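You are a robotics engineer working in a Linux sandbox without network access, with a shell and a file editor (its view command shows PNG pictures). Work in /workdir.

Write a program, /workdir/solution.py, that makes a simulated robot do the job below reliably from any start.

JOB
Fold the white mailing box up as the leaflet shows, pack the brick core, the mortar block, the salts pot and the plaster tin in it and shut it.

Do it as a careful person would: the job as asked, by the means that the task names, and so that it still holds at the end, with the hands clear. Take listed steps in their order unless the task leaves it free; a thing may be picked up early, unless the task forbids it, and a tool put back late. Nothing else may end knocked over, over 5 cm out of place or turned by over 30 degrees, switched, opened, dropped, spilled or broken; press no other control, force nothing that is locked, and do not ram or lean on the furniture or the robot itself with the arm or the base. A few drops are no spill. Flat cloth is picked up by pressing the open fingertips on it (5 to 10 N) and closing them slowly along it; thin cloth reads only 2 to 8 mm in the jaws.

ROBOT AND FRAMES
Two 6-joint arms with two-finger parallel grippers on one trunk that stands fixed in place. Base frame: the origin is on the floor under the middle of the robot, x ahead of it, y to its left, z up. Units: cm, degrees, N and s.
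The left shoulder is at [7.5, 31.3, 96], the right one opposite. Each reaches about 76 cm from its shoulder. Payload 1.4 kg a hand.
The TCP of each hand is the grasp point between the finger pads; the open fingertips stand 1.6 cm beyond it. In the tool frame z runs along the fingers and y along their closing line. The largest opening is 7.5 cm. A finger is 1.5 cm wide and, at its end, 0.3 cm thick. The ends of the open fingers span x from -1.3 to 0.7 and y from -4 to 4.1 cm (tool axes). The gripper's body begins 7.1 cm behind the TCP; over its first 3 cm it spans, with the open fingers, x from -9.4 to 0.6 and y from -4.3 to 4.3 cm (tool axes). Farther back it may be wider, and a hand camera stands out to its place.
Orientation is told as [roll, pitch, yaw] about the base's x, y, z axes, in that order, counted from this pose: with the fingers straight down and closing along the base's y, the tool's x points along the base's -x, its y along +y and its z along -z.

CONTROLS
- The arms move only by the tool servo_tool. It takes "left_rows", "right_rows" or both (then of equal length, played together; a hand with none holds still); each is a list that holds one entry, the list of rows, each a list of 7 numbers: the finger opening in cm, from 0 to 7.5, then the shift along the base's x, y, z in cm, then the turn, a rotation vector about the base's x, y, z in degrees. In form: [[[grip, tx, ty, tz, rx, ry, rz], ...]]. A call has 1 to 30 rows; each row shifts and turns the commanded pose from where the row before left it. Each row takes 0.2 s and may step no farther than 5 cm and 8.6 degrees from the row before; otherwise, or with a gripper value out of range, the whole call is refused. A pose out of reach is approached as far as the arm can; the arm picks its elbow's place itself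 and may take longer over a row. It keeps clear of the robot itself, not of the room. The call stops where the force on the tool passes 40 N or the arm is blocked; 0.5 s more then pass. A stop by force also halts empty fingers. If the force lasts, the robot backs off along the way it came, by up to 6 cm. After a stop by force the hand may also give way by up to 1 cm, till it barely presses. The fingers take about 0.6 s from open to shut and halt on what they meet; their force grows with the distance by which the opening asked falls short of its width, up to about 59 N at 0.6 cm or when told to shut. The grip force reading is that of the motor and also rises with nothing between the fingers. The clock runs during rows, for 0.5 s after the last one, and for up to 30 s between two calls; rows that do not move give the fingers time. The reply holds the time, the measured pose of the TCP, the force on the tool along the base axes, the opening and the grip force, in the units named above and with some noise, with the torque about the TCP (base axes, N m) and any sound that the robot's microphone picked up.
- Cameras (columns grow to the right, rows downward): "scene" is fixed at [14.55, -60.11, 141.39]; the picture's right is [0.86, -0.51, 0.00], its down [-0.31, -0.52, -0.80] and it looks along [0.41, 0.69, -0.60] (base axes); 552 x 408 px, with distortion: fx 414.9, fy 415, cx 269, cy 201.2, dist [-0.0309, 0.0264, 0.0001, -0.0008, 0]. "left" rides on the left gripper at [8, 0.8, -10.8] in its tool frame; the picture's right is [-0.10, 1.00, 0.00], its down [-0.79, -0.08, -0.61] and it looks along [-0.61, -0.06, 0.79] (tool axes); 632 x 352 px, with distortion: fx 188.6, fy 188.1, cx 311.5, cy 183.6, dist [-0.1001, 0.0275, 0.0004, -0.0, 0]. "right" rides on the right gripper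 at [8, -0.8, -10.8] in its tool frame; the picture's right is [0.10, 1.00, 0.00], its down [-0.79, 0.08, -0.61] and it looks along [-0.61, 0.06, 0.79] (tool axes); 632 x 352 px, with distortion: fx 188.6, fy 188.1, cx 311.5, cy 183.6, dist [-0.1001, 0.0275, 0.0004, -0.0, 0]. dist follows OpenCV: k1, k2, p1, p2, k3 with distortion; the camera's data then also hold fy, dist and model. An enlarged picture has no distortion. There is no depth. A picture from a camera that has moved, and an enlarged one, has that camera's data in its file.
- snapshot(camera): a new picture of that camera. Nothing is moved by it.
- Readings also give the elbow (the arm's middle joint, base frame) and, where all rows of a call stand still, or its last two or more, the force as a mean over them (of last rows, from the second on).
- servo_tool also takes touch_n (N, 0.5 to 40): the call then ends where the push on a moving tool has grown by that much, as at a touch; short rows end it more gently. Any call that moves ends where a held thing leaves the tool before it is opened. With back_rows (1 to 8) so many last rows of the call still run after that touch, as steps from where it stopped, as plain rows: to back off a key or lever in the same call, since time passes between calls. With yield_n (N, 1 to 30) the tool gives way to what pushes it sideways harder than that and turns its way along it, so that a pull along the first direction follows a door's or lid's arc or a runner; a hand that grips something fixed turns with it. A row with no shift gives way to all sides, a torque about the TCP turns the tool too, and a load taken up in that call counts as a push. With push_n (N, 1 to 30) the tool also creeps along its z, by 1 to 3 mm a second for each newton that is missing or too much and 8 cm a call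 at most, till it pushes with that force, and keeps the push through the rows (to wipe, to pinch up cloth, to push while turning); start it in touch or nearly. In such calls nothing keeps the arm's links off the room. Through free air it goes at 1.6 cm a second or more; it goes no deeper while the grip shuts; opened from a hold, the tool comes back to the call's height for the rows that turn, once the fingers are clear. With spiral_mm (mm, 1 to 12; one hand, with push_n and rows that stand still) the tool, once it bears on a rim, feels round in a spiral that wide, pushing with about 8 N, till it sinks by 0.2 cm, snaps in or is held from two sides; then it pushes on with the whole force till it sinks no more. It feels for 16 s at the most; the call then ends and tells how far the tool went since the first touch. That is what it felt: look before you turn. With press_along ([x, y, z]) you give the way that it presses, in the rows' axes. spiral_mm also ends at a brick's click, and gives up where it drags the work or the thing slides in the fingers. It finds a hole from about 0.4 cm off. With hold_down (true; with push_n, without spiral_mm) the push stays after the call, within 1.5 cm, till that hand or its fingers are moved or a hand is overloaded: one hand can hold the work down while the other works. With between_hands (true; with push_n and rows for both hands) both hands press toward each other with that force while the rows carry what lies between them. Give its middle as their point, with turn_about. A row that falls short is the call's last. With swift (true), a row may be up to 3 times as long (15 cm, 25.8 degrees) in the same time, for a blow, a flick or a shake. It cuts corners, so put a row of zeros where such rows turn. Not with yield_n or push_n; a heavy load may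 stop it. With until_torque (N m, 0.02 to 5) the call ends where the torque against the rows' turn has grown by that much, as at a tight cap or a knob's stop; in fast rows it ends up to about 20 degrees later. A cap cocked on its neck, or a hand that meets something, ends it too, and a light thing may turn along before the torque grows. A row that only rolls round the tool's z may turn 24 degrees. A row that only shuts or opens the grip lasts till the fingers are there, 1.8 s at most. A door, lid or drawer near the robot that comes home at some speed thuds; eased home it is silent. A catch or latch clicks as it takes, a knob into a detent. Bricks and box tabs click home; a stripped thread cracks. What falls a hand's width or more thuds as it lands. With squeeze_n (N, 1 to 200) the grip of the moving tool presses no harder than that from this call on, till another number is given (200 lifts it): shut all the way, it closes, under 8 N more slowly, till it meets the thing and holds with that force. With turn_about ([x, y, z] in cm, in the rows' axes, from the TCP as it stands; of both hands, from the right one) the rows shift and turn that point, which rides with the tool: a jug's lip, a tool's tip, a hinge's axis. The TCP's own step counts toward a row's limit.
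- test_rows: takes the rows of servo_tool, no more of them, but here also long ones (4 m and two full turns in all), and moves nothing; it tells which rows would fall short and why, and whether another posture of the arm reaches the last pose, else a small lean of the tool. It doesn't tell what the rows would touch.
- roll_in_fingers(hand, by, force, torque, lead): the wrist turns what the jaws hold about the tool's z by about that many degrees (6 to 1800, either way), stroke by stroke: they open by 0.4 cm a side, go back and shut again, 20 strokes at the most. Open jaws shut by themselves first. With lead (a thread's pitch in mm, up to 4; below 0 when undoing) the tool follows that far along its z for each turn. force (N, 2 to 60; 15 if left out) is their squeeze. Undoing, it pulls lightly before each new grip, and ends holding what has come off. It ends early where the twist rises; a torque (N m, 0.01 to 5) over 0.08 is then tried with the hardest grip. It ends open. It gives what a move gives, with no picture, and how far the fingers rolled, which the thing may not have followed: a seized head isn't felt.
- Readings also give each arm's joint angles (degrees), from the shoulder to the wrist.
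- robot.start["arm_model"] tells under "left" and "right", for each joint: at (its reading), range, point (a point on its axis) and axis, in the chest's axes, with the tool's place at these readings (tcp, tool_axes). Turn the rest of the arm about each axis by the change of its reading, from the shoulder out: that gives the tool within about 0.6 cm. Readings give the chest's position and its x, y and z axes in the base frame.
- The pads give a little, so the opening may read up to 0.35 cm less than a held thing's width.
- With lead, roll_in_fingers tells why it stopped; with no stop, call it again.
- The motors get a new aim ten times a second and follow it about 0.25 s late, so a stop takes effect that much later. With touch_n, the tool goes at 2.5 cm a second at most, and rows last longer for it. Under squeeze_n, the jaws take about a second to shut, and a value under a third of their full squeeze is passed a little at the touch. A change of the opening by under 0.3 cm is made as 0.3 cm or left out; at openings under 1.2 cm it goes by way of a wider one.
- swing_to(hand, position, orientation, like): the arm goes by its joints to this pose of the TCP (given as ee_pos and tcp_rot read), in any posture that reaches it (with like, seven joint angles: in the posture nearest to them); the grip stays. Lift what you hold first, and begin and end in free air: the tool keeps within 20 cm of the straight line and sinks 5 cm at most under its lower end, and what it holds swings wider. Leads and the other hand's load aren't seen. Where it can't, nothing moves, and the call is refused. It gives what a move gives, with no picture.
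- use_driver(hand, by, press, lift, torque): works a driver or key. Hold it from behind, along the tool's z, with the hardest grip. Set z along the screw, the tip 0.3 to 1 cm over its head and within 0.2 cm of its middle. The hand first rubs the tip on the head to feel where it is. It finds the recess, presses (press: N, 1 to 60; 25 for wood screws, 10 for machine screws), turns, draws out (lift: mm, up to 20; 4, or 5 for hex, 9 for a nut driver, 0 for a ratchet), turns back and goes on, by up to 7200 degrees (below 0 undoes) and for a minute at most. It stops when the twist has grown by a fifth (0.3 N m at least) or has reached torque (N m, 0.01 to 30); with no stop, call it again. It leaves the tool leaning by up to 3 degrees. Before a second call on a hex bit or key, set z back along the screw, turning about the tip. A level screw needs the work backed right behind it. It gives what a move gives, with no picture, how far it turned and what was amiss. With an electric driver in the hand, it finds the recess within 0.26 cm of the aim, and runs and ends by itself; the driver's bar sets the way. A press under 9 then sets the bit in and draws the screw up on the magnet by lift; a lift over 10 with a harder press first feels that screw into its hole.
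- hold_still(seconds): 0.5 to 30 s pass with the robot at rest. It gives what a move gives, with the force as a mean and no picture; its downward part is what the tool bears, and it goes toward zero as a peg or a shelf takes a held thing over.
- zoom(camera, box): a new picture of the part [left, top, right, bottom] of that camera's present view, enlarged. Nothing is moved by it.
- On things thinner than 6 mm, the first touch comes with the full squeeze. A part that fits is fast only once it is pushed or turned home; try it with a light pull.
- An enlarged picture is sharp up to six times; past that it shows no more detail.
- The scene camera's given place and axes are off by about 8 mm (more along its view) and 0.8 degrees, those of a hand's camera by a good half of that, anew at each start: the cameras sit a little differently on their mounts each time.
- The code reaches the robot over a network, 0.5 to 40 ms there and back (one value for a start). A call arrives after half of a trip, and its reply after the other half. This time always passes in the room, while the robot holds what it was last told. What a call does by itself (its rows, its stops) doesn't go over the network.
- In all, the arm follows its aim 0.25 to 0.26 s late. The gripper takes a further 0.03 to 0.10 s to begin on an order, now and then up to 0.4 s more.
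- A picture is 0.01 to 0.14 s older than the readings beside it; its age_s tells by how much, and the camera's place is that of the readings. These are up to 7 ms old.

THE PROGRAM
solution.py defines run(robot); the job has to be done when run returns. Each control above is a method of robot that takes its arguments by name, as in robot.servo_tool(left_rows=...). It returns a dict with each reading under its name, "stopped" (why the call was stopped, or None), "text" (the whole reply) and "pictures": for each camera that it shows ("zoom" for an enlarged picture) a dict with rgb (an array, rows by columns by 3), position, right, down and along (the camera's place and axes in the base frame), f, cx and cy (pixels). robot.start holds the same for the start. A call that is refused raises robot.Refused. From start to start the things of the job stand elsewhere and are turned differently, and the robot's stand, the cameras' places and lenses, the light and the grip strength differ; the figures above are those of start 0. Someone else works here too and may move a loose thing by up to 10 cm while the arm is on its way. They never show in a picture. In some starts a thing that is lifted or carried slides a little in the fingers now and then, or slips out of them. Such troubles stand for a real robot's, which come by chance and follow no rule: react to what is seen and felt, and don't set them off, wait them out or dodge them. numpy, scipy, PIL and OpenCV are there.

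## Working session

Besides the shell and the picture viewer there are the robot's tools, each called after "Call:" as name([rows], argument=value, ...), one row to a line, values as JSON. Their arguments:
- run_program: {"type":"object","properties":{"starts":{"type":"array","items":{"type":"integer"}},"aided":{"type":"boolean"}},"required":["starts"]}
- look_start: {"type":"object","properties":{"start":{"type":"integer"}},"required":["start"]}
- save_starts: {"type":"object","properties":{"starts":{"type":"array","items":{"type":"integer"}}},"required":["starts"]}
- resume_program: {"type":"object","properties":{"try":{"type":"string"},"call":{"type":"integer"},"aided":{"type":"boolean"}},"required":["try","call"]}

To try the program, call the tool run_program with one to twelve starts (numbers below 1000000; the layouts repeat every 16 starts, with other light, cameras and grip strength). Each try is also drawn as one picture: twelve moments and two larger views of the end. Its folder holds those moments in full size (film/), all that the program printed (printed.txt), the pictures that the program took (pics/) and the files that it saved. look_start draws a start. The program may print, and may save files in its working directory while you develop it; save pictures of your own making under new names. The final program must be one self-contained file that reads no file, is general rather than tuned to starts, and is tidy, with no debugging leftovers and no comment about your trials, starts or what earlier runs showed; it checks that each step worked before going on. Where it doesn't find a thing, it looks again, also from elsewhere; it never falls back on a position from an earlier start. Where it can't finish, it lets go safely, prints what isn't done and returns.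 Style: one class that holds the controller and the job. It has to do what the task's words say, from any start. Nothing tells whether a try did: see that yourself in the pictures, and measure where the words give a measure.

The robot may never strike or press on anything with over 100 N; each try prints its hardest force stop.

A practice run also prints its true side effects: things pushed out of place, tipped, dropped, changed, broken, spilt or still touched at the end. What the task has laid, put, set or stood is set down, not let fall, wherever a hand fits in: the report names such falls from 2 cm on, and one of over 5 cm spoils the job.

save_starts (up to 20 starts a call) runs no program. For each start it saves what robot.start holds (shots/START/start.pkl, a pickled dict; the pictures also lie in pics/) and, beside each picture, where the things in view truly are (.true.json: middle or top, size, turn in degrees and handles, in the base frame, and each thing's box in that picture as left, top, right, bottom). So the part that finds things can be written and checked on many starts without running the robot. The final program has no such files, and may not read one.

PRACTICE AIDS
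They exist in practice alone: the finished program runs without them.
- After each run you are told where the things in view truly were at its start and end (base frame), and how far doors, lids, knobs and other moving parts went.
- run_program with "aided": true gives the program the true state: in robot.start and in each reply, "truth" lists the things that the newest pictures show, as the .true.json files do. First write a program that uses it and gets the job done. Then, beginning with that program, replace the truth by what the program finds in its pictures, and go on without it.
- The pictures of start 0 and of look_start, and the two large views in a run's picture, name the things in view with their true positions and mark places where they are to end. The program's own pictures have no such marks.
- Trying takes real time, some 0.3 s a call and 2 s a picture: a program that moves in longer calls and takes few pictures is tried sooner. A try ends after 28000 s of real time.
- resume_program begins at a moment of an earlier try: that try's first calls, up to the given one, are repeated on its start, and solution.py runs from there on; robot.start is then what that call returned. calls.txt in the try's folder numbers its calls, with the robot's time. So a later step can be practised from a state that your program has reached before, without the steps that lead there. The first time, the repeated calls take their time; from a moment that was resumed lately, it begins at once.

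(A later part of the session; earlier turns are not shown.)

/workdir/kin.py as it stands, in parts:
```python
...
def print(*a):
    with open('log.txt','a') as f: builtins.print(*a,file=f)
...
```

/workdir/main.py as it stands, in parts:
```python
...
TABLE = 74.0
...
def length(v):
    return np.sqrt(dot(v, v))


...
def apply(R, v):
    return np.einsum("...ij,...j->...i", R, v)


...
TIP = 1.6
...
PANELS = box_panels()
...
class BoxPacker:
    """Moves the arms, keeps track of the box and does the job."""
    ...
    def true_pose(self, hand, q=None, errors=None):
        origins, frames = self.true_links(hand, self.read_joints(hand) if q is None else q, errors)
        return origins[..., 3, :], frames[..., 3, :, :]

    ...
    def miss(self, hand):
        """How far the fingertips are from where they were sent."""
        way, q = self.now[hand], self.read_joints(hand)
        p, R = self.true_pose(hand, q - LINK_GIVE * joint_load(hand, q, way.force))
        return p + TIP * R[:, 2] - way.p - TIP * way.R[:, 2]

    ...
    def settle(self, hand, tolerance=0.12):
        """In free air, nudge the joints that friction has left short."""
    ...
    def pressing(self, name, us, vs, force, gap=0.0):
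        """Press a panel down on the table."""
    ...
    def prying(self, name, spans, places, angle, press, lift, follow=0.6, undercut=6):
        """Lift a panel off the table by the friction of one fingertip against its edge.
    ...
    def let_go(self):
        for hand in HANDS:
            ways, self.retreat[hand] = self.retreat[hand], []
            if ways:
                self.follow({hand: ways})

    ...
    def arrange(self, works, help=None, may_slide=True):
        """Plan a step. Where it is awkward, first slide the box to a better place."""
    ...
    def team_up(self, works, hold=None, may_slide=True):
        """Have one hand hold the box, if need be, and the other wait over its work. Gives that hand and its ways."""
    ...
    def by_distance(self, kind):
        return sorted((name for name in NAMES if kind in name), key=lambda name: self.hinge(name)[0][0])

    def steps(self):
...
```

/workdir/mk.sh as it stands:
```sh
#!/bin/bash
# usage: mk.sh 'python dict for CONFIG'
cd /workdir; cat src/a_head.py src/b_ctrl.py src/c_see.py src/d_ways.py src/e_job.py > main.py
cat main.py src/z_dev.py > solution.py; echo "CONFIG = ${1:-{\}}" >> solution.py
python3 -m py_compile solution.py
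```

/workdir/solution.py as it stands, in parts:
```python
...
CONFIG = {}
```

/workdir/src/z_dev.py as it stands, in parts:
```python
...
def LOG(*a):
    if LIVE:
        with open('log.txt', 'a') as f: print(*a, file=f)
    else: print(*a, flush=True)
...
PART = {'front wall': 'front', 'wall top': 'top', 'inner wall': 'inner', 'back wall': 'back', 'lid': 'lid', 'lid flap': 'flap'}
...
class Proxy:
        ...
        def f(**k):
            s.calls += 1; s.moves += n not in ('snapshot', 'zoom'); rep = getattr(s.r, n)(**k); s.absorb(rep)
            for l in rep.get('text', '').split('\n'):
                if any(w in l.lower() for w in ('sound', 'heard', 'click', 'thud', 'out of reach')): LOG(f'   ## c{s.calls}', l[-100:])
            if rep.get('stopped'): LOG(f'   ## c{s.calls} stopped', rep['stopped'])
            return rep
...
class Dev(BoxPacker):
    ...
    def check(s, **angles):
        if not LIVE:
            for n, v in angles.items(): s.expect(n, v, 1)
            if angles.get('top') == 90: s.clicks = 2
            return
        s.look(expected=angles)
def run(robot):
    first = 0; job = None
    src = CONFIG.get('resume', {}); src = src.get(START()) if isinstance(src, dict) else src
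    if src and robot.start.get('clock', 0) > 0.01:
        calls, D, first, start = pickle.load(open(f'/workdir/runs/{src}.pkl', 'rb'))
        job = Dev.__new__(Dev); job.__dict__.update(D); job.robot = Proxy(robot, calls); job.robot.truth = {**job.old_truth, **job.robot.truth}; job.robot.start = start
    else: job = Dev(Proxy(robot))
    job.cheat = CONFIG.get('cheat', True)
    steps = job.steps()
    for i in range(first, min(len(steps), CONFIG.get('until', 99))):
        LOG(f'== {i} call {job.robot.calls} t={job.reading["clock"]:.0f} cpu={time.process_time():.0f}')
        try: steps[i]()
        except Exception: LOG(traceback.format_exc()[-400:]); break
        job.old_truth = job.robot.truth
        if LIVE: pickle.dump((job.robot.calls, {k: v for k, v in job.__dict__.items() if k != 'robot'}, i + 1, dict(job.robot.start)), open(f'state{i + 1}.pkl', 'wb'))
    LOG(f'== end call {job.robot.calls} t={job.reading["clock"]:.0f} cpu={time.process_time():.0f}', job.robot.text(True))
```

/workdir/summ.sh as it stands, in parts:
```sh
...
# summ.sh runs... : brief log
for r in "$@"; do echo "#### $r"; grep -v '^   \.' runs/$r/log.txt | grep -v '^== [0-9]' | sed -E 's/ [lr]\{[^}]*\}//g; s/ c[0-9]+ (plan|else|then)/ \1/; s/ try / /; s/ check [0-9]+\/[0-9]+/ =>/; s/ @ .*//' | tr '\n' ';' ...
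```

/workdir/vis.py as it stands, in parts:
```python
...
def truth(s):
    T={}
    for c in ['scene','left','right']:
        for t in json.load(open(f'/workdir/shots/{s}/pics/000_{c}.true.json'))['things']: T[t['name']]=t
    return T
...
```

```bash
cd /workdir; for r in 31 19 13; do echo "#### $r"; awk '/^== 10 /{f=1} f{print} /^== 11 /{exit}' runs/060_start$r/log.txt | cut -c1-150 | head -44; done; grep -h '^== 10 ' runs/060_*/log.txt
```

```text
#### 31
== 10 call 575 t=858 cpu=90
 c575 try roll_front
 c575 plan 3.6 r{place:-1.1 slant:-26.2 flip:-0.7 lean:27.6} l{u:2.5 v:4.8 heading:-105.6 lean:-27.3 tip:0.0}
   . c578 l z0.1 0.2 0.3 0.2 F -0.7 -1.2 -18.9 g 5.86 | 
   . c585 r z6.1 -0.0 0.1 0.0 F -0.1 0.2 0.1 g 7.5 | front=54
   . c586 r z7.6 -0.1 0.2 -0.1 F -0.5 0.4 1.0 g 7.49 | front=70
   . c587 r z8.2 -0.2 -0.1 -0.2 F -0.3 1.7 0.7 g 7.49 | front=90 inner=4 top=5
   . c588 r z8.0 -0.2 -0.5 -0.2 F 0.9 4.3 -2.3 g 7.47 | inner=12 top=14
   . c589 r z7.5 -0.2 -0.7 -0.1 F 1.5 4.8 -3.5 g 7.47 | top=32
   . c590 r z6.2 -0.1 -0.3 -0.3 F 1.1 3.2 -3.2 g 7.49 | top=56
   . c591 r z5.5 -0.1 -0.1 -0.1 F 0.6 2.0 -2.2 g 7.49 | top=67
   . c592 r z5.4 -0.1 0.1 0.0 F 0.6 0.5 -2.2 g 7.5 | 
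   . c593 r z4.8 -0.0 0.2 0.2 F 1.4 -0.3 -5.6 g 7.5 | inner=19 top=72
   . c594 r z3.6 0.0 0.1 0.0 F 0.1 -1.3 -4.7 g 7.5 | inner=27 top=83
   . c595 r z3.0 -0.0 -0.4 -0.3 F -0.2 -1.1 -5.8 g 5.06 | front=88 inner=37 top=92
   . c596 r z2.3 -0.1 -0.2 -0.5 F -1.5 -2.1 -2.6 g 4.46 | inner=48
   . c597 r z2.3 -0.2 -0.2 -0.6 F -1.6 -2.1 -0.6 g 4.46 | 
   . c598 r z2.4 -0.2 -0.1 -0.6 F -1.3 -2.0 0.9 g 4.46 | 
   . c599 r z2.3 -0.1 0.2 -0.2 F 0.1 -2.0 -0.7 g 3.42 | inner=52
   . c600 r z2.2 -0.2 0.0 -0.0 F 1.0 -1.6 -0.3 g 2.08 | inner=68 fe-=90 s+=90 top=94
   . c601 r z2.2 -0.3 0.3 0.3 F 2.7 -1.8 -2.5 g 1.78 | inner=81 top=84 at=37.7,-5.9,19/0
   . c602 r z2.2 -0.2 0.3 0.3 F 2.6 -2.3 -3.8 | inner=89 top=79
   . c603 r z2.2 -0.2 0.2 0.4 F 2.6 -2.6 -5.6 | inner=95 s+=88 top=76
   . c604 r z2.2 -0.1 0.2 0.4 F 2.6 -2.7 -7.0 | inner=97
   . c605 r | front=52 inner=52 top=53
 c609 check 644/764 front=51 top=52 inner=52 @ 37.9 -5.7 19.4
 c609 try roll_front
 c609 plan 4.0 r{place:-1.3 slant:-20.9 flip:-0.5 lean:12.0} l{u:1.7 v:3.8 heading:-109.6 lean:-40.5 tip:0.0}
   . c612 l z0.1 0.2 0.5 0.1 F -0.7 -1.3 -19.3 g 5.86 | 
   . c622 r z6.1 -0.2 -0.3 -0.2 F -0.5 0.4 0.7 g 7.46 | front=58
   . c623 r z5.3 -0.2 -0.4 -0.3 F -0.9 0.3 1.6 g 7.46 | front=68 inner=56 fe+=94 s+=90 top=60
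   . c624 r z4.9 -0.2 -1.4 0.7 F 2.3 1.4 -11.8 g 7.42 | front=75 inner=61 fe+=101 s+=92 top=58
   . c625 r z4.9 -0.2 -1.1 0.7 F 2.2 2.2 -13.4 g 7.42 | front=77 top=56
   . c626 r z4.6 0.0 -0.6 0.5 F 1.2 2.0 -12.5 g 7.42 | front=79 inner=66 fe+=104 top=52
   . c627 r z4.5 0.2 -0.1 1.0 F 1.9 1.4 -18.4 g 5.09 | front=82 inner=72 fe+=106 top=46
   . c628 r z4.3 0.3 -0.0 0.9 F 1.5 1.0 -20.4 g 5.09 | inner=74 top=44
   . c629 r z4.0 0.2 0.0 0.7 F 0.8 0.4 -21.2 g 5.1 | front=84 inner=76 top=42
   . c630 r z3.7 -0.0 0.4 0.9 F 1.1 -0.7 -24.8 g 4.42 | front=86 inner=81 top=38
   . c631 r z3.6 -0.0 0.4 0.8 F 1.1 -1.4 -26.1 g 4.42 | top=36
   . c632 r z3.5 -0.1 0.4 0.8 F 1.0 -2.0 -26.5 g 4.43 | front=88 inner=84
   . c633 r z0.2 -2.4 -0.4 -2.1 F -2.6 -3.1 -9.6 g 3.42 | inner=91 fe+=90 top=73
   . c634 r z0.3 -2.4 -0.5 -2.2 F -0.1 -2.1 -2.4 g 3.42 | 
   . c635 r z0.8 -1.4 -0.0 -1.8 F 1.0 -1.7 2.9 g 3.44 | inner=84
   . c636 r | front=52 inner=52 s+=88 top=53 at=37.8,-5.9,19/0
#### 19
== 10 call 587 t=890 cpu=97
 c587 try roll_front
 c587 plan 3.0 r{place:-1.3 slant:-3.9 flip:-0.5 lean:17.4} l{u:-3.0 v:4.6 heading:-95.2 lean:-29.9 tip:0.0}
   . c590 l z0.1 -0.2 0.3 0.2 F 0.4 -0.5 -19.2 g 6.04 | 
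   . c600 r z6.7 0.1 -0.5 0.0 F 0.6 4.4 -1.4 g 7.49 | front=54
   . c601 r z8.2 0.1 -0.3 -0.1 F 0.6 5.1 -1.4 g 7.49 | front=70
   . c602 r z8.9 0.0 -0.3 -0.2 F 0.5 6.7 -2.2 g 7.49 | front=90 inner=4 top=5
   . c603 r z8.6 -0.0 -0.8 -0.1 F 0.3 8.9 -4.6 g 7.46 | inner=11 fe-=98 top=14 at=46.7,0.5,-30/0
   . c604 r z8.7 0.0 -0.8 -0.1 F 0.4 9.9 -4.4 g 7.46 | fe-=100
   . c605 r z7.9 0.0 -0.8 -0.0 F 0.3 9.6 -5.0 g 7.46 | inner=13 fe-=106 fe+=96 top=32
   . c606 r z7.9 -0.0 -0.8 -0.1 F 0.4 10.1 -4.8 g 7.46 | 
   . c607 r z6.9 0.0 -0.7 0.1 F 0.4 9.4 -6.2 g 7.46 | fe+=98 top=52
   . c608 r z6.4 0.0 -0.3 0.6 F 0.5 9.5 -9.2 g 7.46 | inner=15 fe-=108 top=57
   . c609 r z5.9 0.1 -0.2 0.1 F 0.5 8.7 -9.4 g 7.49 | s+=84 top=63
   . c610 r z5.6 0.3 0.3 0.1 F 0.3 6.6 -8.8 g 7.49 | top=66
   . c611 r z5.0 0.1 0.4 0.4 F 0.2 5.1 -9.9 g 7.49 | inner=17 fe-=99 s+=87 top=74
   . c612 r z4.1 0.1 0.4 0.4 F 0.2 4.3 -12.2 g 7.49 | inner=25 fe-=97 s+=89 top=79
   . c613 r z2.1 0.1 -0.6 -1.0 F -0.3 2.3 -10.2 g 5.08 | inner=48 fe-=90 fe+=90 top=97
   . c614 r z2.4 0.1 -0.5 -0.9 F -0.3 3.4 -8.3 g 5.05 | inner=45
   . c615 r z2.6 0.1 -0.3 -0.7 F -0.2 3.6 -5.9 g 5.05 | front=88 inner=42
   . c616 r z3.0 0.1 -0.0 0.1 F -0.3 3.7 -7.5 g 4.46 | inner=38 top=94
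   . c617 r z2.5 -0.0 0.4 0.1 F -0.0 2.7 -8.8 g 3.5 | inner=44 top=96
   . c618 r z2.4 0.0 -0.0 0.3 F -0.2 3.1 -10.1 g 2.15 | inner=64
   . c619 r z2.4 0.3 0.5 0.6 F -0.4 3.3 -10.4 g 1.72 | front=90 inner=85 fe-=92 fe+=92 top=80
   . c620 r z2.3 0.3 0.5 0.6 F -0.5 2.8 -12.3 g 1.65 | inner=89 top=78
   . c621 r z2.3 0.3 0.6 0.7 F -0.7 2.3 -14.1 g 1.65 | 
   . c622 r z2.2 0.3 0.6 0.7 F -0.8 1.8 -15.6 | inner=91 top=76
   . c623 r z2.2 0.2 0.3 0.7 F -1.0 1.7 -17.2 | inner=111 fe-=90 fe+=90 top=69
   . c624 r z2.1 0.3 0.3 0.7 F -1.1 1.6 -18.4 | 
   . c625 r | inner=106 at=46.7,0.4,-30/0
 c629 check 766/899 front=91 top=70 inner=106 @ 46.0 0.2 -30.2
 c629 plan 0.2 l{place:-0.8 slant:-8.3 flip:-0.8}
   . c635 l z3.7 -0.1 -0.1 -0.1 F -0.6 0.2 2.1 g 1.58 | 
   . c640 l z3.9 -0.1 -0.0 0.0 F -0.1 0.0 0.6 | inner=111
   ## c641 heard: click, click
   . c641 l z3.6 0.1 0.1 0.3 F 0.6 0.4 -1.7 | inner=87 top=94 at=46.7,0.5,-30/1
   . c642 l | at=46.7,0.7,-30/0
 c645 check 856/971 front=90 top=94 inner=88 @ 45.9 0.4 -30.5
== 11 call 645 t=957 cpu=104
#### 13
== 10 call 458 t=726 cpu=75
 c458 try roll_front
 c458 plan 3.5 r{place:-0.2 slant:-3.0 flip:-0.7 lean:31.4} l{u:-2.4 v:2.7 heading:-84.7 lean:-31.3 tip:0.0}
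   . c461 l z0.0 -0.4 0.2 0.0 F 1.3 -0.5 -18.6 g 5.83 | 
   . c471 r z5.9 -0.1 0.2 -0.0 F 0.1 -0.5 1.0 g 7.3 | front=54 at=43.3,5.9,-12/0
   . c472 r z7.4 -0.2 0.2 -0.1 F 0.1 -0.4 1.6 g 7.3 | front=69
   . c473 r z8.0 -0.2 -0.0 -0.3 F 0.3 1.0 1.2 g 7.29 | front=90 inner=4 top=4
   . c474 r z7.7 -0.3 -0.3 -0.2 F 0.5 3.2 -0.6 g 7.27 | inner=12 fe-=99 fe+=93 top=14
   . c475 r z7.1 -0.2 -0.4 -0.1 F 0.7 3.2 -1.2 g 7.28 | fe-=106 fe+=95 top=32
   . c476 r z6.1 -0.2 -0.3 0.0 F 1.0 3.0 -2.4 g 7.28 | fe-=108 fe+=98 top=50
   . c477 r z5.6 -0.1 -0.2 0.5 F 1.4 3.7 -5.2 g 7.29 | inner=17 top=54
   . c478 r z5.5 0.0 0.1 0.6 F 1.3 2.1 -6.8 g 7.32 | 
   . c479 r z5.2 0.1 0.2 0.4 F 0.8 1.2 -8.0 g 7.33 | fe-=103 top=57
   . c480 r z3.8 0.1 0.3 -0.1 F 0.4 -1.1 -7.1 g 7.33 | fe-=93 s+=88 top=81
   . c481 r z2.7 0.1 -0.0 -0.3 F 0.1 -1.3 -6.7 g 7.33 | front=88 inner=21 fe-=90 fe+=90 s+=90 top=97
   . c482 r z2.4 0.0 -0.4 -0.4 F -0.2 -1.5 -6.8 g 5.09 | inner=37
   . c483 r z2.0 -0.0 -0.2 -0.5 F -0.1 -1.8 -5.6 g 4.44 | inner=45
   . c484 r z2.1 0.1 -0.1 -0.5 F -0.1 -1.5 -4.5 g 4.43 | 
   . c485 r z2.1 -0.0 0.2 -0.1 F 0.0 -1.9 -3.6 g 3.45 | inner=47
   . c486 r z2.0 -0.1 0.1 -0.0 F 0.2 -1.2 -3.0 g 2.2 | inner=63
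   . c487 r z2.2 0.1 0.5 0.3 F 0.3 -1.0 -3.7 g 1.82 | inner=79 top=86
   . c488 r z2.1 0.1 0.3 0.4 F -0.1 -2.1 -3.7 | inner=91 s+=88 top=78
   . c489 r z2.1 0.1 0.4 0.4 F -0.1 -2.4 -5.1 | 
   . c490 r z2.1 0.1 0.4 0.4 F -0.2 -2.5 -6.5 | inner=93 top=76
   . c491 r | front=52 inner=50 fe+=88 s+=82 top=56
 c495 check 450/547 front=52 top=56 inner=50 @ 42.5 6.1 -11.6
 c495 try roll_front
 c495 plan 2.9 r{place:-0.3 slant:-3.1 flip:-1.0 lean:20.4} l{u:-3.0 v:5.0 heading:-72.2 lean:-26.0 tip:0.0}
   . c498 l z-0.0 -0.4 0.2 -0.0 F 1.3 -0.5 -19.0 g 5.85 | 
   . c507 r z5.5 -0.2 -0.3 -0.2 F 0.1 0.3 0.2 g 7.49 | front=58
   . c508 r z5.1 -0.2 -0.4 0.1 F 0.1 0.7 -1.3 g 7.49 | front=74 fe+=110 top=58
   . c509 r z4.5 -0.0 -0.8 0.9 F 0.2 1.8 -10.1 g 7.48 | front=85 fe+=127 s+=92
   . c510 r z4.4 -0.0 -0.7 1.0 F 0.3 2.8 -13.2 g 7.48 | 
   . c511 r z4.4 -0.0 -0.7 1.0 F 0.4 3.4 -15.8 g 7.47 | 
   . c512 r z4.5 -0.0 -0.3 1.6 F 0.6 4.2 -22.8 g 5.03 | inner=48
   . c513 r z4.3 -0.0 -0.2 1.6 F 0.5 3.9 -25.5 g 5.04 | front=87
   . c514 r z4.3 -0.0 -0.1 1.6 F 0.5 3.6 -27.4 g 5.05 | 
   . c515 r z4.4 0.0 0.2 2.2 F 0.6 3.2 -28.6 g 4.45 | top=56
   . c516 r z4.5 0.0 0.3 2.2 F 0.6 2.7 -27.1 g 4.45 | 
   . c517 r z4.5 0.0 0.3 2.2 F 0.6 2.3 -25.9 g 4.46 | 
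   . c518 r | front=52 inner=50 fe+=89 top=52
   . c519 l | s+=82
 c522 check 520/642 front=52 top=52 inner=50 @ 42.5 6.1 -11.5
 c522 try roll_front
== 10 call 458 t=726 cpu=75
== 10 call 469 t=720 cpu=69
== 10 call 587 t=890 cpu=97
== 10 call 609 t=960 cpu=96
== 10 call 486 t=768 cpu=82
== 10 call 475 t=690 cpu=72
== 10 call 575 t=858 cpu=90
== 10 call 691 t=1054 cpu=130
```

```bash
cd /workdir; python3 - <<'E'
import re,glob
for d in sorted(glob.glob('runs/060_*')):
    L=open(d+'/log.txt').read().split('\n')
    for i,l in enumerate(L):
        m=re.match(r' c\d+ (plan|then) ([\d.]+) ([lr])\{place:(\S+) slant:(\S+) flip:(\S+)\} [lr]\{u:(\S+) v:(\S+)',l)
        if m:
            h=m.group(3); out=[]; j=i+1
            if 'else' in L[j] and 'SLIDE' in L[j] and ' plan' in L[j+1]: continue
            while j<len(L) and 'check' not in L[j] and 'setback' not in L[j]:
                k=re.match(r'   \. c\d+ '+h+r' z(\S+) (\S+) (\S+) (\S+) F (\S+) (\S+) (\S+)',L[j])
                if k:
                    g=list(map(float,k.groups())); a=1 if abs(g[4])>abs(g[5]) else 2
                    out.append(g)
                j+=1
            if not out: continue
            a=1 if 'front' not in L[min(j,len(L)-1)] else 2
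            print(d[14:],h,'pl',m.group(4),'sl',m.group(5),'f',m.group(6)[0]=='-', ' | '.join(f'z{g[0]} m{g[a]} F{g[3+a]:.0f},{g[6]:.0f}' for g in out[:4]),'=>',re.sub(r'.*check \S+','',L[min(j,len(L)-1)])[:12])
E
```

```text
0 r pl 4.0 sl 28.1 f True z0.3 m0.0 F1,-5 | z0.4 m0.2 F7,-6 | z0.4 m0.1 F9,-3 | z3.4 m4.4 F-0,0 =>  s-=0 @ 46.0
0 r pl 3.9 sl 26.9 f True z0.3 m-0.5 F1,-5 | z0.3 m0.2 F6,-6 | z0.3 m0.1 F10,-5 | z3.4 m4.5 F-0,0 =>  s-=0 @ 46.1
0 r pl 3.9 sl 25.6 f True z0.3 m-0.1 F1,-4 | z0.3 m0.1 F6,-5 | z0.4 m0.1 F8,-3 | z3.4 m4.5 F-0,0 =>  s-=0 @ 46.2
0 r pl 4.0 sl 27.7 f True z0.3 m-0.3 F0,-4 | z0.3 m0.7 F6,-4 | z0.4 m0.1 F9,-4 | z3.4 m4.5 F0,-0 =>  s-=0 @ 46.2
0 r pl 4.0 sl 27.4 f True z0.2 m-0.1 F1,-5 | z0.3 m0.5 F6,-5 | z0.3 m0.1 F9,-5 | z3.4 m4.5 F0,-1 =>  s-=0 @ 46.2
13 l pl -2.2 sl -27.6 f False z0.3 m-0.2 F1,-6 | z0.4 m-0.4 F8,-7 | z0.5 m-0.3 F10,-4 | z3.3 m-0.5 F8,-1 =>  s-=25 @ 38.
13 r pl -4.0 sl -27.1 f True z0.5 m-0.2 F0,-5 | z0.4 m-0.4 F-6,-5 | z0.5 m-0.1 F-9,-3 | z1.1 m-4.7 F-0,-4 =>  s+=0 @ 37.4
13 r pl -4.0 sl -31.3 f True z0.4 m-0.0 F0,-6 | z0.4 m-0.1 F-6,-5 | z0.5 m-0.0 F-9,-4 | z3.3 m0.2 F-8,-3 =>  s+=24 @ 37.
13 r pl -1.6 sl -35.0 f True z0.4 m-0.1 F1,-8 | z0.5 m-0.1 F5,-9 | z0.6 m0.1 F7,-6 | z5.5 m-0.1 F6,-2 =>  front=12 to
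18 r pl 4.0 sl 21.0 f True z0.4 m0.2 F0,-6 | z0.5 m0.1 F7,-6 | z0.5 m-0.4 F10,-5 | z2.7 m5.6 F0,1 =>  s-=7 @ 35.0
18 r pl 3.3 sl 15.9 f True z0.3 m-0.1 F0,-5 | z0.4 m0.4 F6,-3 | z0.5 m-0.4 F9,-3 | z3.6 m0.2 F7,-3 =>  s-=34 @ 35.
18 l pl 3.8 sl 35.0 f False z0.4 m-0.3 F0,-5 | z0.3 m-0.4 F-6,-4 | z0.5 m-0.2 F-8,-4 | z1.2 m-4.2 F-0,-2 =>  s+=2 @ 35.1
18 l pl 4.0 sl 28.5 f False z0.3 m0.0 F0,-5 | z0.3 m-0.2 F-6,-4 | z0.4 m-0.3 F-8,-3 | z3.2 m-0.0 F-8,-0 =>  s+=25 @ 35.
18 r pl -1.0 sl -32.2 f True z0.3 m0.1 F0,-6 | z0.4 m0.3 F4,-5 | z0.5 m0.1 F6,-4 | z5.3 m0.0 F6,-2 =>  front=12 to
19 l pl -2.2 sl -11.3 f False z0.1 m-0.0 F0,-4 | z0.3 m0.3 F6,-4 | z0.3 m-0.1 F9,-1 | z3.4 m0.1 F7,-2 =>  s-=25 @ 45.
19 r pl -3.6 sl -35.0 f True z0.5 m-0.2 F0,-5 | z0.4 m-0.6 F-6,-4 | z0.6 m-0.1 F-8,-3 | z1.3 m-4.4 F-1,-3 =>  s+=0 @ 45.3
19 r pl -4.0 sl -33.5 f True z0.4 m-0.1 F0,-5 | z0.3 m-0.5 F-6,-4 | z0.5 m-0.1 F-8,-3 | z3.5 m0.0 F-7,-3 =>  s+=24 @ 45.
19 r pl -1.1 sl -25.8 f False z0.2 m-0.3 F1,-4 | z0.4 m-0.5 F5,-5 | z0.5 m-0.1 F7,-4 | z5.6 m-0.1 F6,-0 =>  front=3 top
19 r pl -0.9 sl -24.0 f False z0.3 m0.2 F-6,0 | z0.5 m0.1 F-1,-2 | z0.6 m-0.7 F1,-2 | z5.3 m-0.3 F3,8 =>  front=12 to
21 r pl 2.0 sl 28.0 f True z0.2 m-0.0 F0,-4 | z0.2 m0.6 F5,-3 | z0.3 m-0.0 F9,-3 | z3.4 m4.3 F-0,-0 =>  s-=5 @ 48.2
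21 r pl 1.3 sl 25.7 f True z0.1 m-0.0 F-0,-3 | z0.2 m0.6 F4,-2 | z0.3 m-0.1 F9,-3 | z3.9 m0.6 F6,-3 =>  s-=32 @ 48.
25 r pl 2.8 sl 19.6 f True z0.3 m-0.1 F1,-6 | z0.5 m0.4 F6,-5 | z0.5 m-0.2 F9,-4 | z2.4 m5.5 F0,1 =>  s-=6 @ 37.7
25 r pl 3.6 sl 11.5 f True z0.2 m-0.1 F1,-5 | z0.4 m0.6 F5,-2 | z0.4 m-0.2 F10,-3 | z3.5 m0.3 F7,-3 =>  s-=33 @ 37.
25 l pl 4.0 sl 33.5 f False z0.5 m-0.2 F0,-6 | z0.5 m-0.3 F-6,-6 | z0.7 m-0.2 F-8,-6 | z1.2 m-4.2 F-1,0 =>  s+=3 @ 37.9
25 l pl 3.6 sl 34.4 f False z0.5 m-0.0 F-0,-5 | z0.5 m-0.1 F-6,-5 | z0.6 m-0.4 F-8,-4 | z3.2 m0.1 F-8,-1 =>  s+=24 @ 37.
25 r pl -1.5 sl -34.0 f True z0.3 m0.1 F0,-5 | z0.3 m0.4 F4,-5 | z0.4 m0.1 F6,-4 | z3.4 m3.7 F0,0 =>  front=0 top
25 r pl -2.0 sl -35.0 f True z0.3 m0.2 F-0,-5 | z0.3 m0.3 F4,-5 | z0.4 m0.0 F6,-4 | z3.5 m3.6 F0,-1 =>  front=0 top
25 r pl -1.6 sl -35.0 f True z0.3 m0.2 F-0,-5 | z0.2 m0.3 F4,-4 | z0.3 m0.0 F6,-3 | z3.4 m3.9 F-0,-1 =>  front=0 top
25 r pl -2.0 sl -35.0 f True z0.2 m0.0 F0,-4 | z0.2 m0.3 F4,-5 | z0.4 m-0.0 F6,-4 | z5.4 m0.1 F5,-3 =>  front=11 to
26 l pl -1.3 sl -24.6 f False z0.3 m-0.3 F-0,-4 | z0.4 m-0.2 F-6,-4 | z0.5 m0.1 F-9,-3 | z3.5 m0.1 F-8,-3 =>  s+=26 @ 43.
26 r pl -3.8 sl -24.6 f True z0.4 m0.0 F0,-5 | z0.4 m0.2 F6,-4 | z0.5 m0.3 F8,-4 | z3.2 m-0.3 F9,-2 =>  s-=22 @ 43.
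26 l pl 0.4 sl 10.9 f False z0.1 m0.3 F-0,-4 | z0.1 m0.2 F-0,-4 | z0.2 m0.2 F0,-2 | z5.2 m0.3 F-0,0 =>  c419 setbac
26 l pl 1.5 sl 8.0 f False z0.1 m-0.0 F0,-4 | z0.1 m0.1 F4,-4 | z0.2 m0.2 F6,-3 | z5.3 m0.1 F6,-0 =>  front=11 to
30 r pl 1.4 sl 26.1 f True z0.3 m-0.1 F1,-4 | z0.4 m-0.3 F7,-6 | z0.5 m-0.0 F9,-4 | z3.4 m-0.2 F7,-3 =>  s-=24 @ 45.
30 l pl 4.0 sl 32.4 f False z0.3 m-0.1 F0,-4 | z0.3 m-0.2 F-6,-5 | z0.4 m0.1 F-9,-4 | z2.9 m0.3 F-9,-2 =>  s+=20 @ 45.
30 r pl 1.8 sl -7.2 f True z-0.0 m-0.1 F0,-5 | z0.0 m0.3 F4,-4 | z0.1 m0.0 F6,-3 | z5.4 m0.4 F5,-2 =>  front=13 to
31 l pl -4.0 sl -34.0 f True z0.5 m-0.0 F-0,-8 | z0.5 m0.4 F6,-6 | z0.6 m0.4 F8,-4 | z2.6 m-0.2 F8,0 =>  s-=16 @ 43.
31 l pl 3.9 sl 35.0 f False z0.2 m-0.3 F0,-5 | z0.2 m-0.4 F-6,-4 | z0.4 m-0.1 F-9,-3 | z2.5 m0.3 F-9,-0 =>  s+=16 @ 41.
31 r pl -1.3 sl -35.0 f True z0.5 m0.0 F0,-7 | z0.5 m0.1 F4,-7 | z0.6 m-0.5 F7,-8 | z5.4 m0.0 F6,1 =>  front=11 to
8 r pl 0.5 sl 28.0 f False z0.5 m-0.3 F1,-10 | z0.5 m-0.5 F7,-9 | z0.6 m0.1 F9,-6 | z3.8 m4.9 F1,-2 =>  s-=8 @ 37.3
8 r pl 4.0 sl 35.0 f False z0.5 m-0.2 F1,-9 | z0.5 m-0.4 F7,-8 | z0.6 m0.2 F8,-4 | z3.4 m0.2 F7,-2 =>  s-=31 @ 38.
8 l pl 4.0 sl 30.0 f False z0.3 m-0.1 F0,-5 | z0.3 m-0.3 F-5,-6 | z0.5 m0.1 F-8,-5 | z1.1 m-4.2 F-1,-5 =>  s+=0 @ 37.9
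8 l pl 3.8 sl 30.9 f False z0.3 m0.0 F-0,-4 | z0.3 m-0.4 F-5,-5 | z0.4 m-0.0 F-8,-4 | z1.1 m-4.4 F-1,-4 =>  s+=0 @ 37.7
8 l pl 4.0 sl 30.6 f False z0.2 m-0.2 F0,-5 | z0.3 m-0.4 F-5,-5 | z0.4 m0.0 F-9,-3 | z3.3 m0.1 F-7,-3 =>  s+=24 @ 36.
8 r pl -1.9 sl -35.0 f True z0.3 m-0.2 F0,-6 | z0.3 m0.0 F4,-6 | z0.3 m-0.1 F6,-4 | z5.1 m-0.1 F6,-1 =>  front=11 to
```

```bash
cd /workdir; awk '/lean:.*follow/{n++} n==1{print} /check/&&n==1{exit}' runs/060_start21/log.txt | cut -c1-140;  awk '/lean:.*follow/{n++} n==2{print} /check/&&n==2{exit}' runs/060_start21/log.txt | cut -c1-140 | tail -12; grep -h -A40 'spin' runs/060_*/log.txt | grep -E 'spin|check' | grep -A1 spin | grep -v '^--' | paste - - | sed -E 's/ [lr]\{u[^}]*\}//; s/check [0-9/]+//; s/@.*//; s/c[0-9]+ //g; s/(fe|be).=\S+//g' | grep ' s[+-]=' | cut -c1-120
```

```text
 c91 plan 1.5 r{place:4.3 slant:28.6 spin:147.4 lean:26.4 follow:15.0} l{u:1.0 v:2.0 heading:-4.5 lean:-5.0 tip:0.0}
   . c95 l z-0.5 -0.4 0.3 0.0 F -0.7 1.4 -25.5 g 6.05 | 
   . c103 r z0.9 -0.1 0.1 -0.0 F 0.1 -0.1 -0.4 | 
   . c104 r z1.4 0.4 0.1 0.3 F 2.0 -0.0 1.4 | s-=38
   . c105 r z2.2 0.7 0.2 0.5 F 0.5 -0.8 2.0 | s-=50
   . c106 r z1.8 0.3 0.1 0.3 F 1.1 -0.6 0.1 | s-=45
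   . c107 r z1.8 -0.4 0.0 -0.3 F 1.1 -0.9 -0.0 | s-=43
   . c108 r z2.5 -0.4 -0.1 -0.4 F 1.1 -1.0 1.6 | s-=52
   . c109 r z3.2 -0.4 -0.1 -0.5 F 0.5 -1.2 4.1 | s-=62
   . c110 r z4.0 0.3 -0.1 0.2 F 2.6 0.3 2.3 | s-=70
   . c111 r z4.2 -0.2 -0.1 -0.1 F 2.5 0.1 1.5 | s-=73
   . c112 r z4.7 -0.3 -0.1 -0.1 F 3.3 0.3 1.1 | s-=80
   . c113 r z4.8 0.0 -0.1 -0.1 F 2.0 -0.3 2.5 | s-=93
   . c114 r z4.9 0.1 -0.0 -0.1 F 2.2 -0.2 1.8 | s-=101
   . c115 r z4.9 0.1 0.1 0.1 F 1.8 -0.4 0.0 | s-=109
   . c116 r z4.0 -0.4 -0.0 -0.5 F 2.0 -0.3 -0.3 | s-=114
   . c117 r z3.0 -1.4 -0.1 -1.1 F 1.7 -0.7 0.2 | 
   . c118 r z1.9 -2.6 -0.3 -1.8 F 2.6 -0.6 -1.0 | s-=109
   . c119 r z0.9 -3.3 -0.5 -2.5 F 2.7 -1.0 -1.3 | s-=98
   . c120 r z0.1 -3.6 -0.7 -3.0 F 2.7 -1.0 -1.8 | s-=100
   . c121 r z0.1 -3.8 -0.6 -2.7 F 3.4 0.2 -4.1 | 
   . c122 r z0.1 -4.0 -0.6 -2.4 F 3.6 1.0 -6.5 | s-=102
   . c123 r z0.1 -4.0 -0.6 -2.4 F 4.2 1.8 -7.9 | 
   . c124 r z0.1 -4.0 -0.5 -2.4 F 4.1 2.1 -7.4 | 
   . c126 r | s-=61
 c130 check 581/593 s-=63 fe-=0 be-=0 @ 48.3 8.0 19.0
   . c152 r z4.3 -0.4 -0.1 -0.3 F 1.4 -0.3 -0.7 | s-=105
   . c153 r z3.8 -0.7 -0.2 -0.6 F 2.3 -0.1 -1.5 | s-=110
   . c154 r z2.9 -1.5 -0.3 -1.1 F 2.4 0.0 -1.2 | s-=113
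   . c155 r z1.9 -2.3 -0.4 -1.7 F 2.7 0.2 -1.7 | s-=117
   . c156 r z1.2 -2.8 -0.4 -2.1 F 3.8 0.3 -2.9 | 
   . c157 r z0.2 -3.7 -0.4 -2.8 F 4.0 0.2 -3.1 | s-=96
   . c158 r z-0.2 -3.9 -0.3 -2.9 F 4.3 0.3 -4.8 | s-=99
   . c159 r z-0.3 -4.1 -0.3 -2.6 F 4.0 0.4 -5.7 | 
   . c160 r z-0.2 -4.1 -0.3 -2.6 F 3.8 0.5 -5.1 | 
   . c161 r z-0.2 -4.1 -0.3 -2.6 F 3.5 0.6 -4.5 | 
   . c163 r | s-=65
 c167 check 587/598 s-=67 fe-=0 be-=0 @ 48.4 8.0 19.0
  s-=92   
  s+=83   
  s+=82 
  s+=82 
  s-=91 
  s-=92   
  s+=85   
  s+=84 
  s-=92 
  s-=49   
  s-=88   
  s+=84   
  s+=82 
  s+=83 
  s-=89 
 plan 1.5 r{place:4.3 slant:28.6 spin:147.4 lean:26.4 follow:15.0}	  s-=63   
 plan 1.7 r{place:4.8 slant:3.2 spin:143.0 lean:25.6 follow:12.8}	  s-=67   
 plan 1.9 r{place:4.5 slant:30.7 spin:156.1 lean:35.0 follow:27.0}	  s-=66   
 plan 1.9 r{place:4.3 slant:21.4 spin:151.6 lean:11.5 follow:-5.7}	  s-=67   
 plan 1.5 r{place:4.0 slant:26.1 spin:190.0 lean:2.3 follow:-17.6}	  s-=60   
 plan 1.0 r{place:3.6 slant:-9.2 spin:22.8 lean:12.1 follow:-8.8}	  s-=67   
 plan 1.2 r{place:-1.6 slant:6.7 spin:5.3 lean:5.1 follow:-8.3}	  s-=86   
 plan 0.8 l{place:0.8 slant:20.8 spin:119.8 lean:11.2 follow:7.5}	  s+=81   
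 plan 0.8 l{place:3.1 slant:17.0 spin:82.8 lean:9.8 follow:-3.8}	  s+=80 
 plan 0.8 l{place:3.6 slant:22.8 spin:95.1 lean:18.4 follow:3.1}	  s+=81 
 plan 0.6 r{place:3.2 slant:-4.1 spin:16.7 lean:23.5 follow:12.1}	  s-=86 
 plan 3.1 l{place:-2.2 slant:-2.6 spin:189.2 lean:23.5 follow:-16.2}	  s+=89   
 plan 1.3 r{place:-4.9 slant:-30.7 spin:49.2 lean:11.8 follow:-5.6}	  s-=93   
 plan 1.2 l{place:-2.6 slant:-13.5 spin:160.9 lean:16.3 follow:1.0}	  s+=90 
 plan 0.7 r{place:-2.6 slant:-30.6 spin:99.7 lean:17.5 follow:15.4}	  s-=92 
  s-=88   
  s+=77   
  s+=94   
  s+=92 
  s-=89 
  s-=91   
  s+=20   
  s+=88   
  s+=88 
  s-=92 
 then 2.8 l{place:-4.8 slant:-27.1 spin:-10.0 lean:-8.9 follow:-20.0}	  s-=86   
 plan 3.0 l{place:5.0 slant:17.7 spin:190.0 lean:-10.0 follow:5.5}	  s+=92 
 plan 1.2 r{place:1.2 slant:39.5 spin:157.1 lean:9.3 follow:14.1}	  s-=86 
```

```bash
cd /workdir; grep -h -B2 'stopped' runs/060_*/log.txt | grep -v '^--' | sed -E 's/\(the readings.*//; s/the commanded pose is now the measured one//' | grep -A0 -B1 stopped | grep -v '^--' | cut -c1-150 | head -60; grep -h '^== 1 ' runs/060_start{0,8,25,21}/log.txt
```

```text
   . c221 r z2.2 1.8 -2.0 0.3 F -4.2 8.0 -2.9 | 
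   ## c222 stopped stopped in row 2 (left hand): the force on the tool passed its limit at 40 N 
 c226 setback the arm stopped: stopped in row 2 (left hand): the force on the tool passed its limit at 40 N 
   . c498 r z2.5 -0.2 -0.2 -0.1 F 1.5 -2.1 1.9 g 3.48 | inner=87 top=60 at=40.9,-6.7,22/0
   ## c499 stopped stopped in row 2 (right hand): the held thing left the tool; 
   . c500 r z2.5 -0.0 -0.2 0.2 F 1.5 -1.4 1.6 g 2.11 | inner=100 at=40.9,-6.6,22/0
   ## c501 stopped stopped in row 2 (right hand): the held thing left the tool; 
   . c575 r z3.1 -0.1 1.1 1.8 F 5.2 -4.9 -29.5 g 3.15 | inner=129 fe+=100
   ## c576 stopped stopped in row 1 (right hand): the held thing left the tool; 
 c74 plan 1.5 l{place:-3.9 slant:-14.6 spin:-0.9 lean:14.7 follow:-6.4} r{u:3.3 v:-3.5 heading:39.2 lean:-0.8 tip:0.0}
   ## c78 stopped stopped in row 7 (right hand): the force on the tool passed its limit at 40 N 
 c82 setback the arm stopped: stopped in row 7 (right hand): the force on the tool passed its limit at 40 N 
 c281 plan 0.9 l{u:-4.4 v:1.5 heading:-18.3 lean:-0.8 tip:0.0}
   ## c291 stopped stopped in row 2 (left hand): the force on the tool passed its limit at 40 N 
 c295 setback the arm stopped: stopped in row 2 (left hand): the force on the tool passed its limit at 40 N 
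   ## c808 proached as far as the arm can: row 3 (row 3: the arm is stretched; short by 1.1 cm and 0.0 degrees)
 c812 setback the arm stopped: out of reach
   ## c385 far as the arm can: row 4 (row 4: the arm would meet the other arm; short by 0.9 cm and 0.0 degrees)
 c388 setback the arm stopped: out of reach
   . c54 r z-0.4 0.1 -0.0 0.4 F 0.1 0.3 -26.8 g 5.9 | 
   ## c55 stopped stopped in row 2 (right hand): the arm was blocked (hand on something outside); 
 c59 setback the arm stopped: stopped in row 2 (right hand): the arm was blocked (hand on something outside); 
   ## c418 far as the arm can: row 4 (row 4: the arm would meet the other arm; short by 1.5 cm and 0.0 degrees)
 c419 setback the arm stopped: out of reach
   . c554 l z2.4 -0.0 -0.2 0.8 F -0.4 -0.7 -19.5 g 1.99 | front=90 inner=122 fe+=90 top=39
   ## c555 stopped stopped in row 1 (left hand): the held thing left the tool; 
   . c584 l z3.7 0.1 0.4 1.2 F -2.6 -0.3 -22.1 g 4.49 | front=86 inner=99 top=18
   ## c585 stopped stopped in row 1 (left hand): the held thing left the tool; 
   ## c586 stopped stopped in row 2 (left hand): the held thing left the tool; 
   . c592 l z2.9 0.2 0.6 1.3 F -2.6 -3.0 -26.5 g 3.43 | front=90 inner=132 top=-1
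   ## c593 stopped stopped in row 1 (left hand): the held thing left the tool; 
   . c631 l z3.2 -0.0 0.8 1.9 F -1.9 -3.2 -25.8 g 2.93 | inner=131 fe-=97 fe+=98
   ## c632 stopped stopped in row 1 (left hand): the held thing left the tool; 
   ## c633 stopped stopped in row 3 (left hand): the held thing left the tool; 
   . c662 l z3.6 -0.1 0.1 0.9 F -0.9 1.1 -19.2 g 5.09 | 
   ## c663 stopped stopped in row 2 (left hand): the held thing left the tool; 
   ## c664 stopped stopped in row 1 (left hand): the held thing left the tool; 
   . c672 l z3.1 -0.1 1.0 1.5 F -1.4 -4.6 -26.0 g 3.53 | inner=132
   ## c673 stopped stopped in row 1 (left hand): the held thing left the tool; 
   . c674 l z0.1 1.3 -0.3 -1.6 F 1.7 -2.8 -10.8 g 2.26 | front=90 inner=124 fe+=90 top=49
   ## c675 stopped stopped in row 3 (left hand): the held thing left the tool; 
   . c247 r z1.5 2.2 -0.3 0.5 F -7.8 0.6 -1.9 | 
   ## c248 stopped stopped in row 1 (right hand): the arm was blocked (hand on something outside); 
 c252 setback the arm stopped: stopped in row 1 (right hand): the arm was blocked (hand on something outside); 
   . c566 r z3.3 0.3 0.4 1.2 F 2.5 -1.4 -20.3 g 3.53 | front=87 inner=123 fe-=95 top=7
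   ## c567 stopped stopped in row 1 (right hand): the held thing left the tool; 
   . c600 r z3.3 0.2 0.6 1.8 F 3.4 -1.9 -23.2 g 3.14 | front=90 inner=132 fe-=98 fe+=92 top=-2
   ## c601 stopped stopped in row 1 (right hand): the held thing left the tool; 
   . c636 r z2.9 0.2 0.8 1.5 F 1.0 -3.6 -26.1 g 3.42 | inner=128 fe-=100 fe+=98 top=0
   ## c637 stopped stopped in row 1 (right hand): the held thing left the tool; 
   . c639 r z-0.0 -0.5 -0.8 -1.8 F 0.3 -1.5 -7.6 g 2.11 | 
   ## c640 stopped stopped in row 3 (right hand): the held thing left the tool; 
   . c646 r z1.1 -0.7 -0.7 -1.1 F 2.1 2.0 11.0 | 
   ## c647 stopped stopped in row 3 (left hand): the force on the tool passed its limit at 41 N 
 c651 setback the arm stopped: stopped in row 3 (left hand): the force on the tool passed its limit at 41 N 
   ## c96 far as the arm can: row 4 (row 4: the arm would meet the other arm; short by 2.1 cm and 0.0 degrees)
 c99 setback the arm stopped: out of reach
 c239 plan 0.2 r{u:0.0 v:3.7 heading:114.9 lean:-0.6 tip:0.0}
   ## c249 stopped stopped in row 2 (right hand): the force on the tool passed its limit at 40 N 
 c253 setback the arm stopped: stopped in row 2 (right hand): the force on the tool passed its limit at 40 N 
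== 1 call 35 t=52 cpu=3
== 1 call 35 t=54 cpu=3
== 1 call 35 t=53 cpu=3
== 1 call 35 t=53 cpu=3
```

```bash
cd /workdir; python3 - <<'E'
s=open('src/z_dev.py').read()
s=s.replace("""    steps = job.steps()
""","""    steps = job.steps()
    if 'exp' in CONFIG:
        G = dict(globals()); exec(open('/workdir/' + CONFIG['exp']).read(), G); steps[CONFIG['at']:] = [lambda: G['experiment'](job)]
""")
open('src/z_dev.py','w').write(s)
E
cat > x_pry.py <<'E'
def experiment(s):
    quiet = lambda paths: BoxPacker.follow(s, paths)
    for side in s.by_distance('side') + ['front']:
        sg = PANELS[side].outward[0]
        if sg: hold = s.pressing("base", sorted((-1 * sg, -5.5 * sg)), (-3.5, 3.5), 23, 6); args = [side, [5.47], (-4, 4), 13, 8.7, 4]; fo = 0.6
        else: hold = s.pressing("base", (-2, 2), (-2, 3), 20, 6); args = [side, [5.48, 0.63, 5.32], (-2, 2), 11, 6, 2.5]; fo = 0.7
        try:
            plan = s.arrange([s.prying(*args, fo, 10)], hold, False)
            s.arrange = lambda *a, **k: plan
            hand, _ = s.team_up(None, hold); del s.arrange
            for label, under, pressf, follow, slow in [('base', 6, 1, fo, 0), ('slow', 6, 1, fo, 1), ('u14', 14, 1, fo, 0), ('u14slow', 14, 1, fo, 1), ('u22', 22, 1, fo, 0), ('p.6', 14, 0.6, fo, 0), ('u2', 2, 1, fo, 0)]:
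                a = list(args); a[4] *= pressf
                ways = s.prying(*a, follow, under)[0](plan.settings[hand])[0]
                quiet({hand: ways[:2]}); s.settle(hand); quiet({hand: ways[2:3]}); quiet({hand: ways[3:4]}); quiet({hand: ways[4:5]})
                z0 = (lambda p, R: (p + apply(R, (0, -2 * np.sign(-plan.settings[hand]['flip']), TIP)))[2] - TABLE)(*s.true_pose(hand))
                out = []
                for part in ([[w] for w in ways[5:-2]] if slow else [ways[5:-2]]):
                    quiet({hand: part}); m = s.miss(hand)
                    out.append('%.0f(%.1f,%.1f)' % (s.robot.truth[[k for k, v in PART.items() if v == side][0]]['now'], length(m[:2]), m[2]))
                LOG('X', side, label, 'z%.2f' % z0, *out)
                quiet({hand: ways[-2:]})
            s.let_go(); s.check()
        except Setback as e:
            LOG('setback', e); s.__dict__.pop('arrange', 0); s.let_go()
E
./mk.sh "{'exp':'x_pry.py','at':1}"
```

```text
(no output)
```

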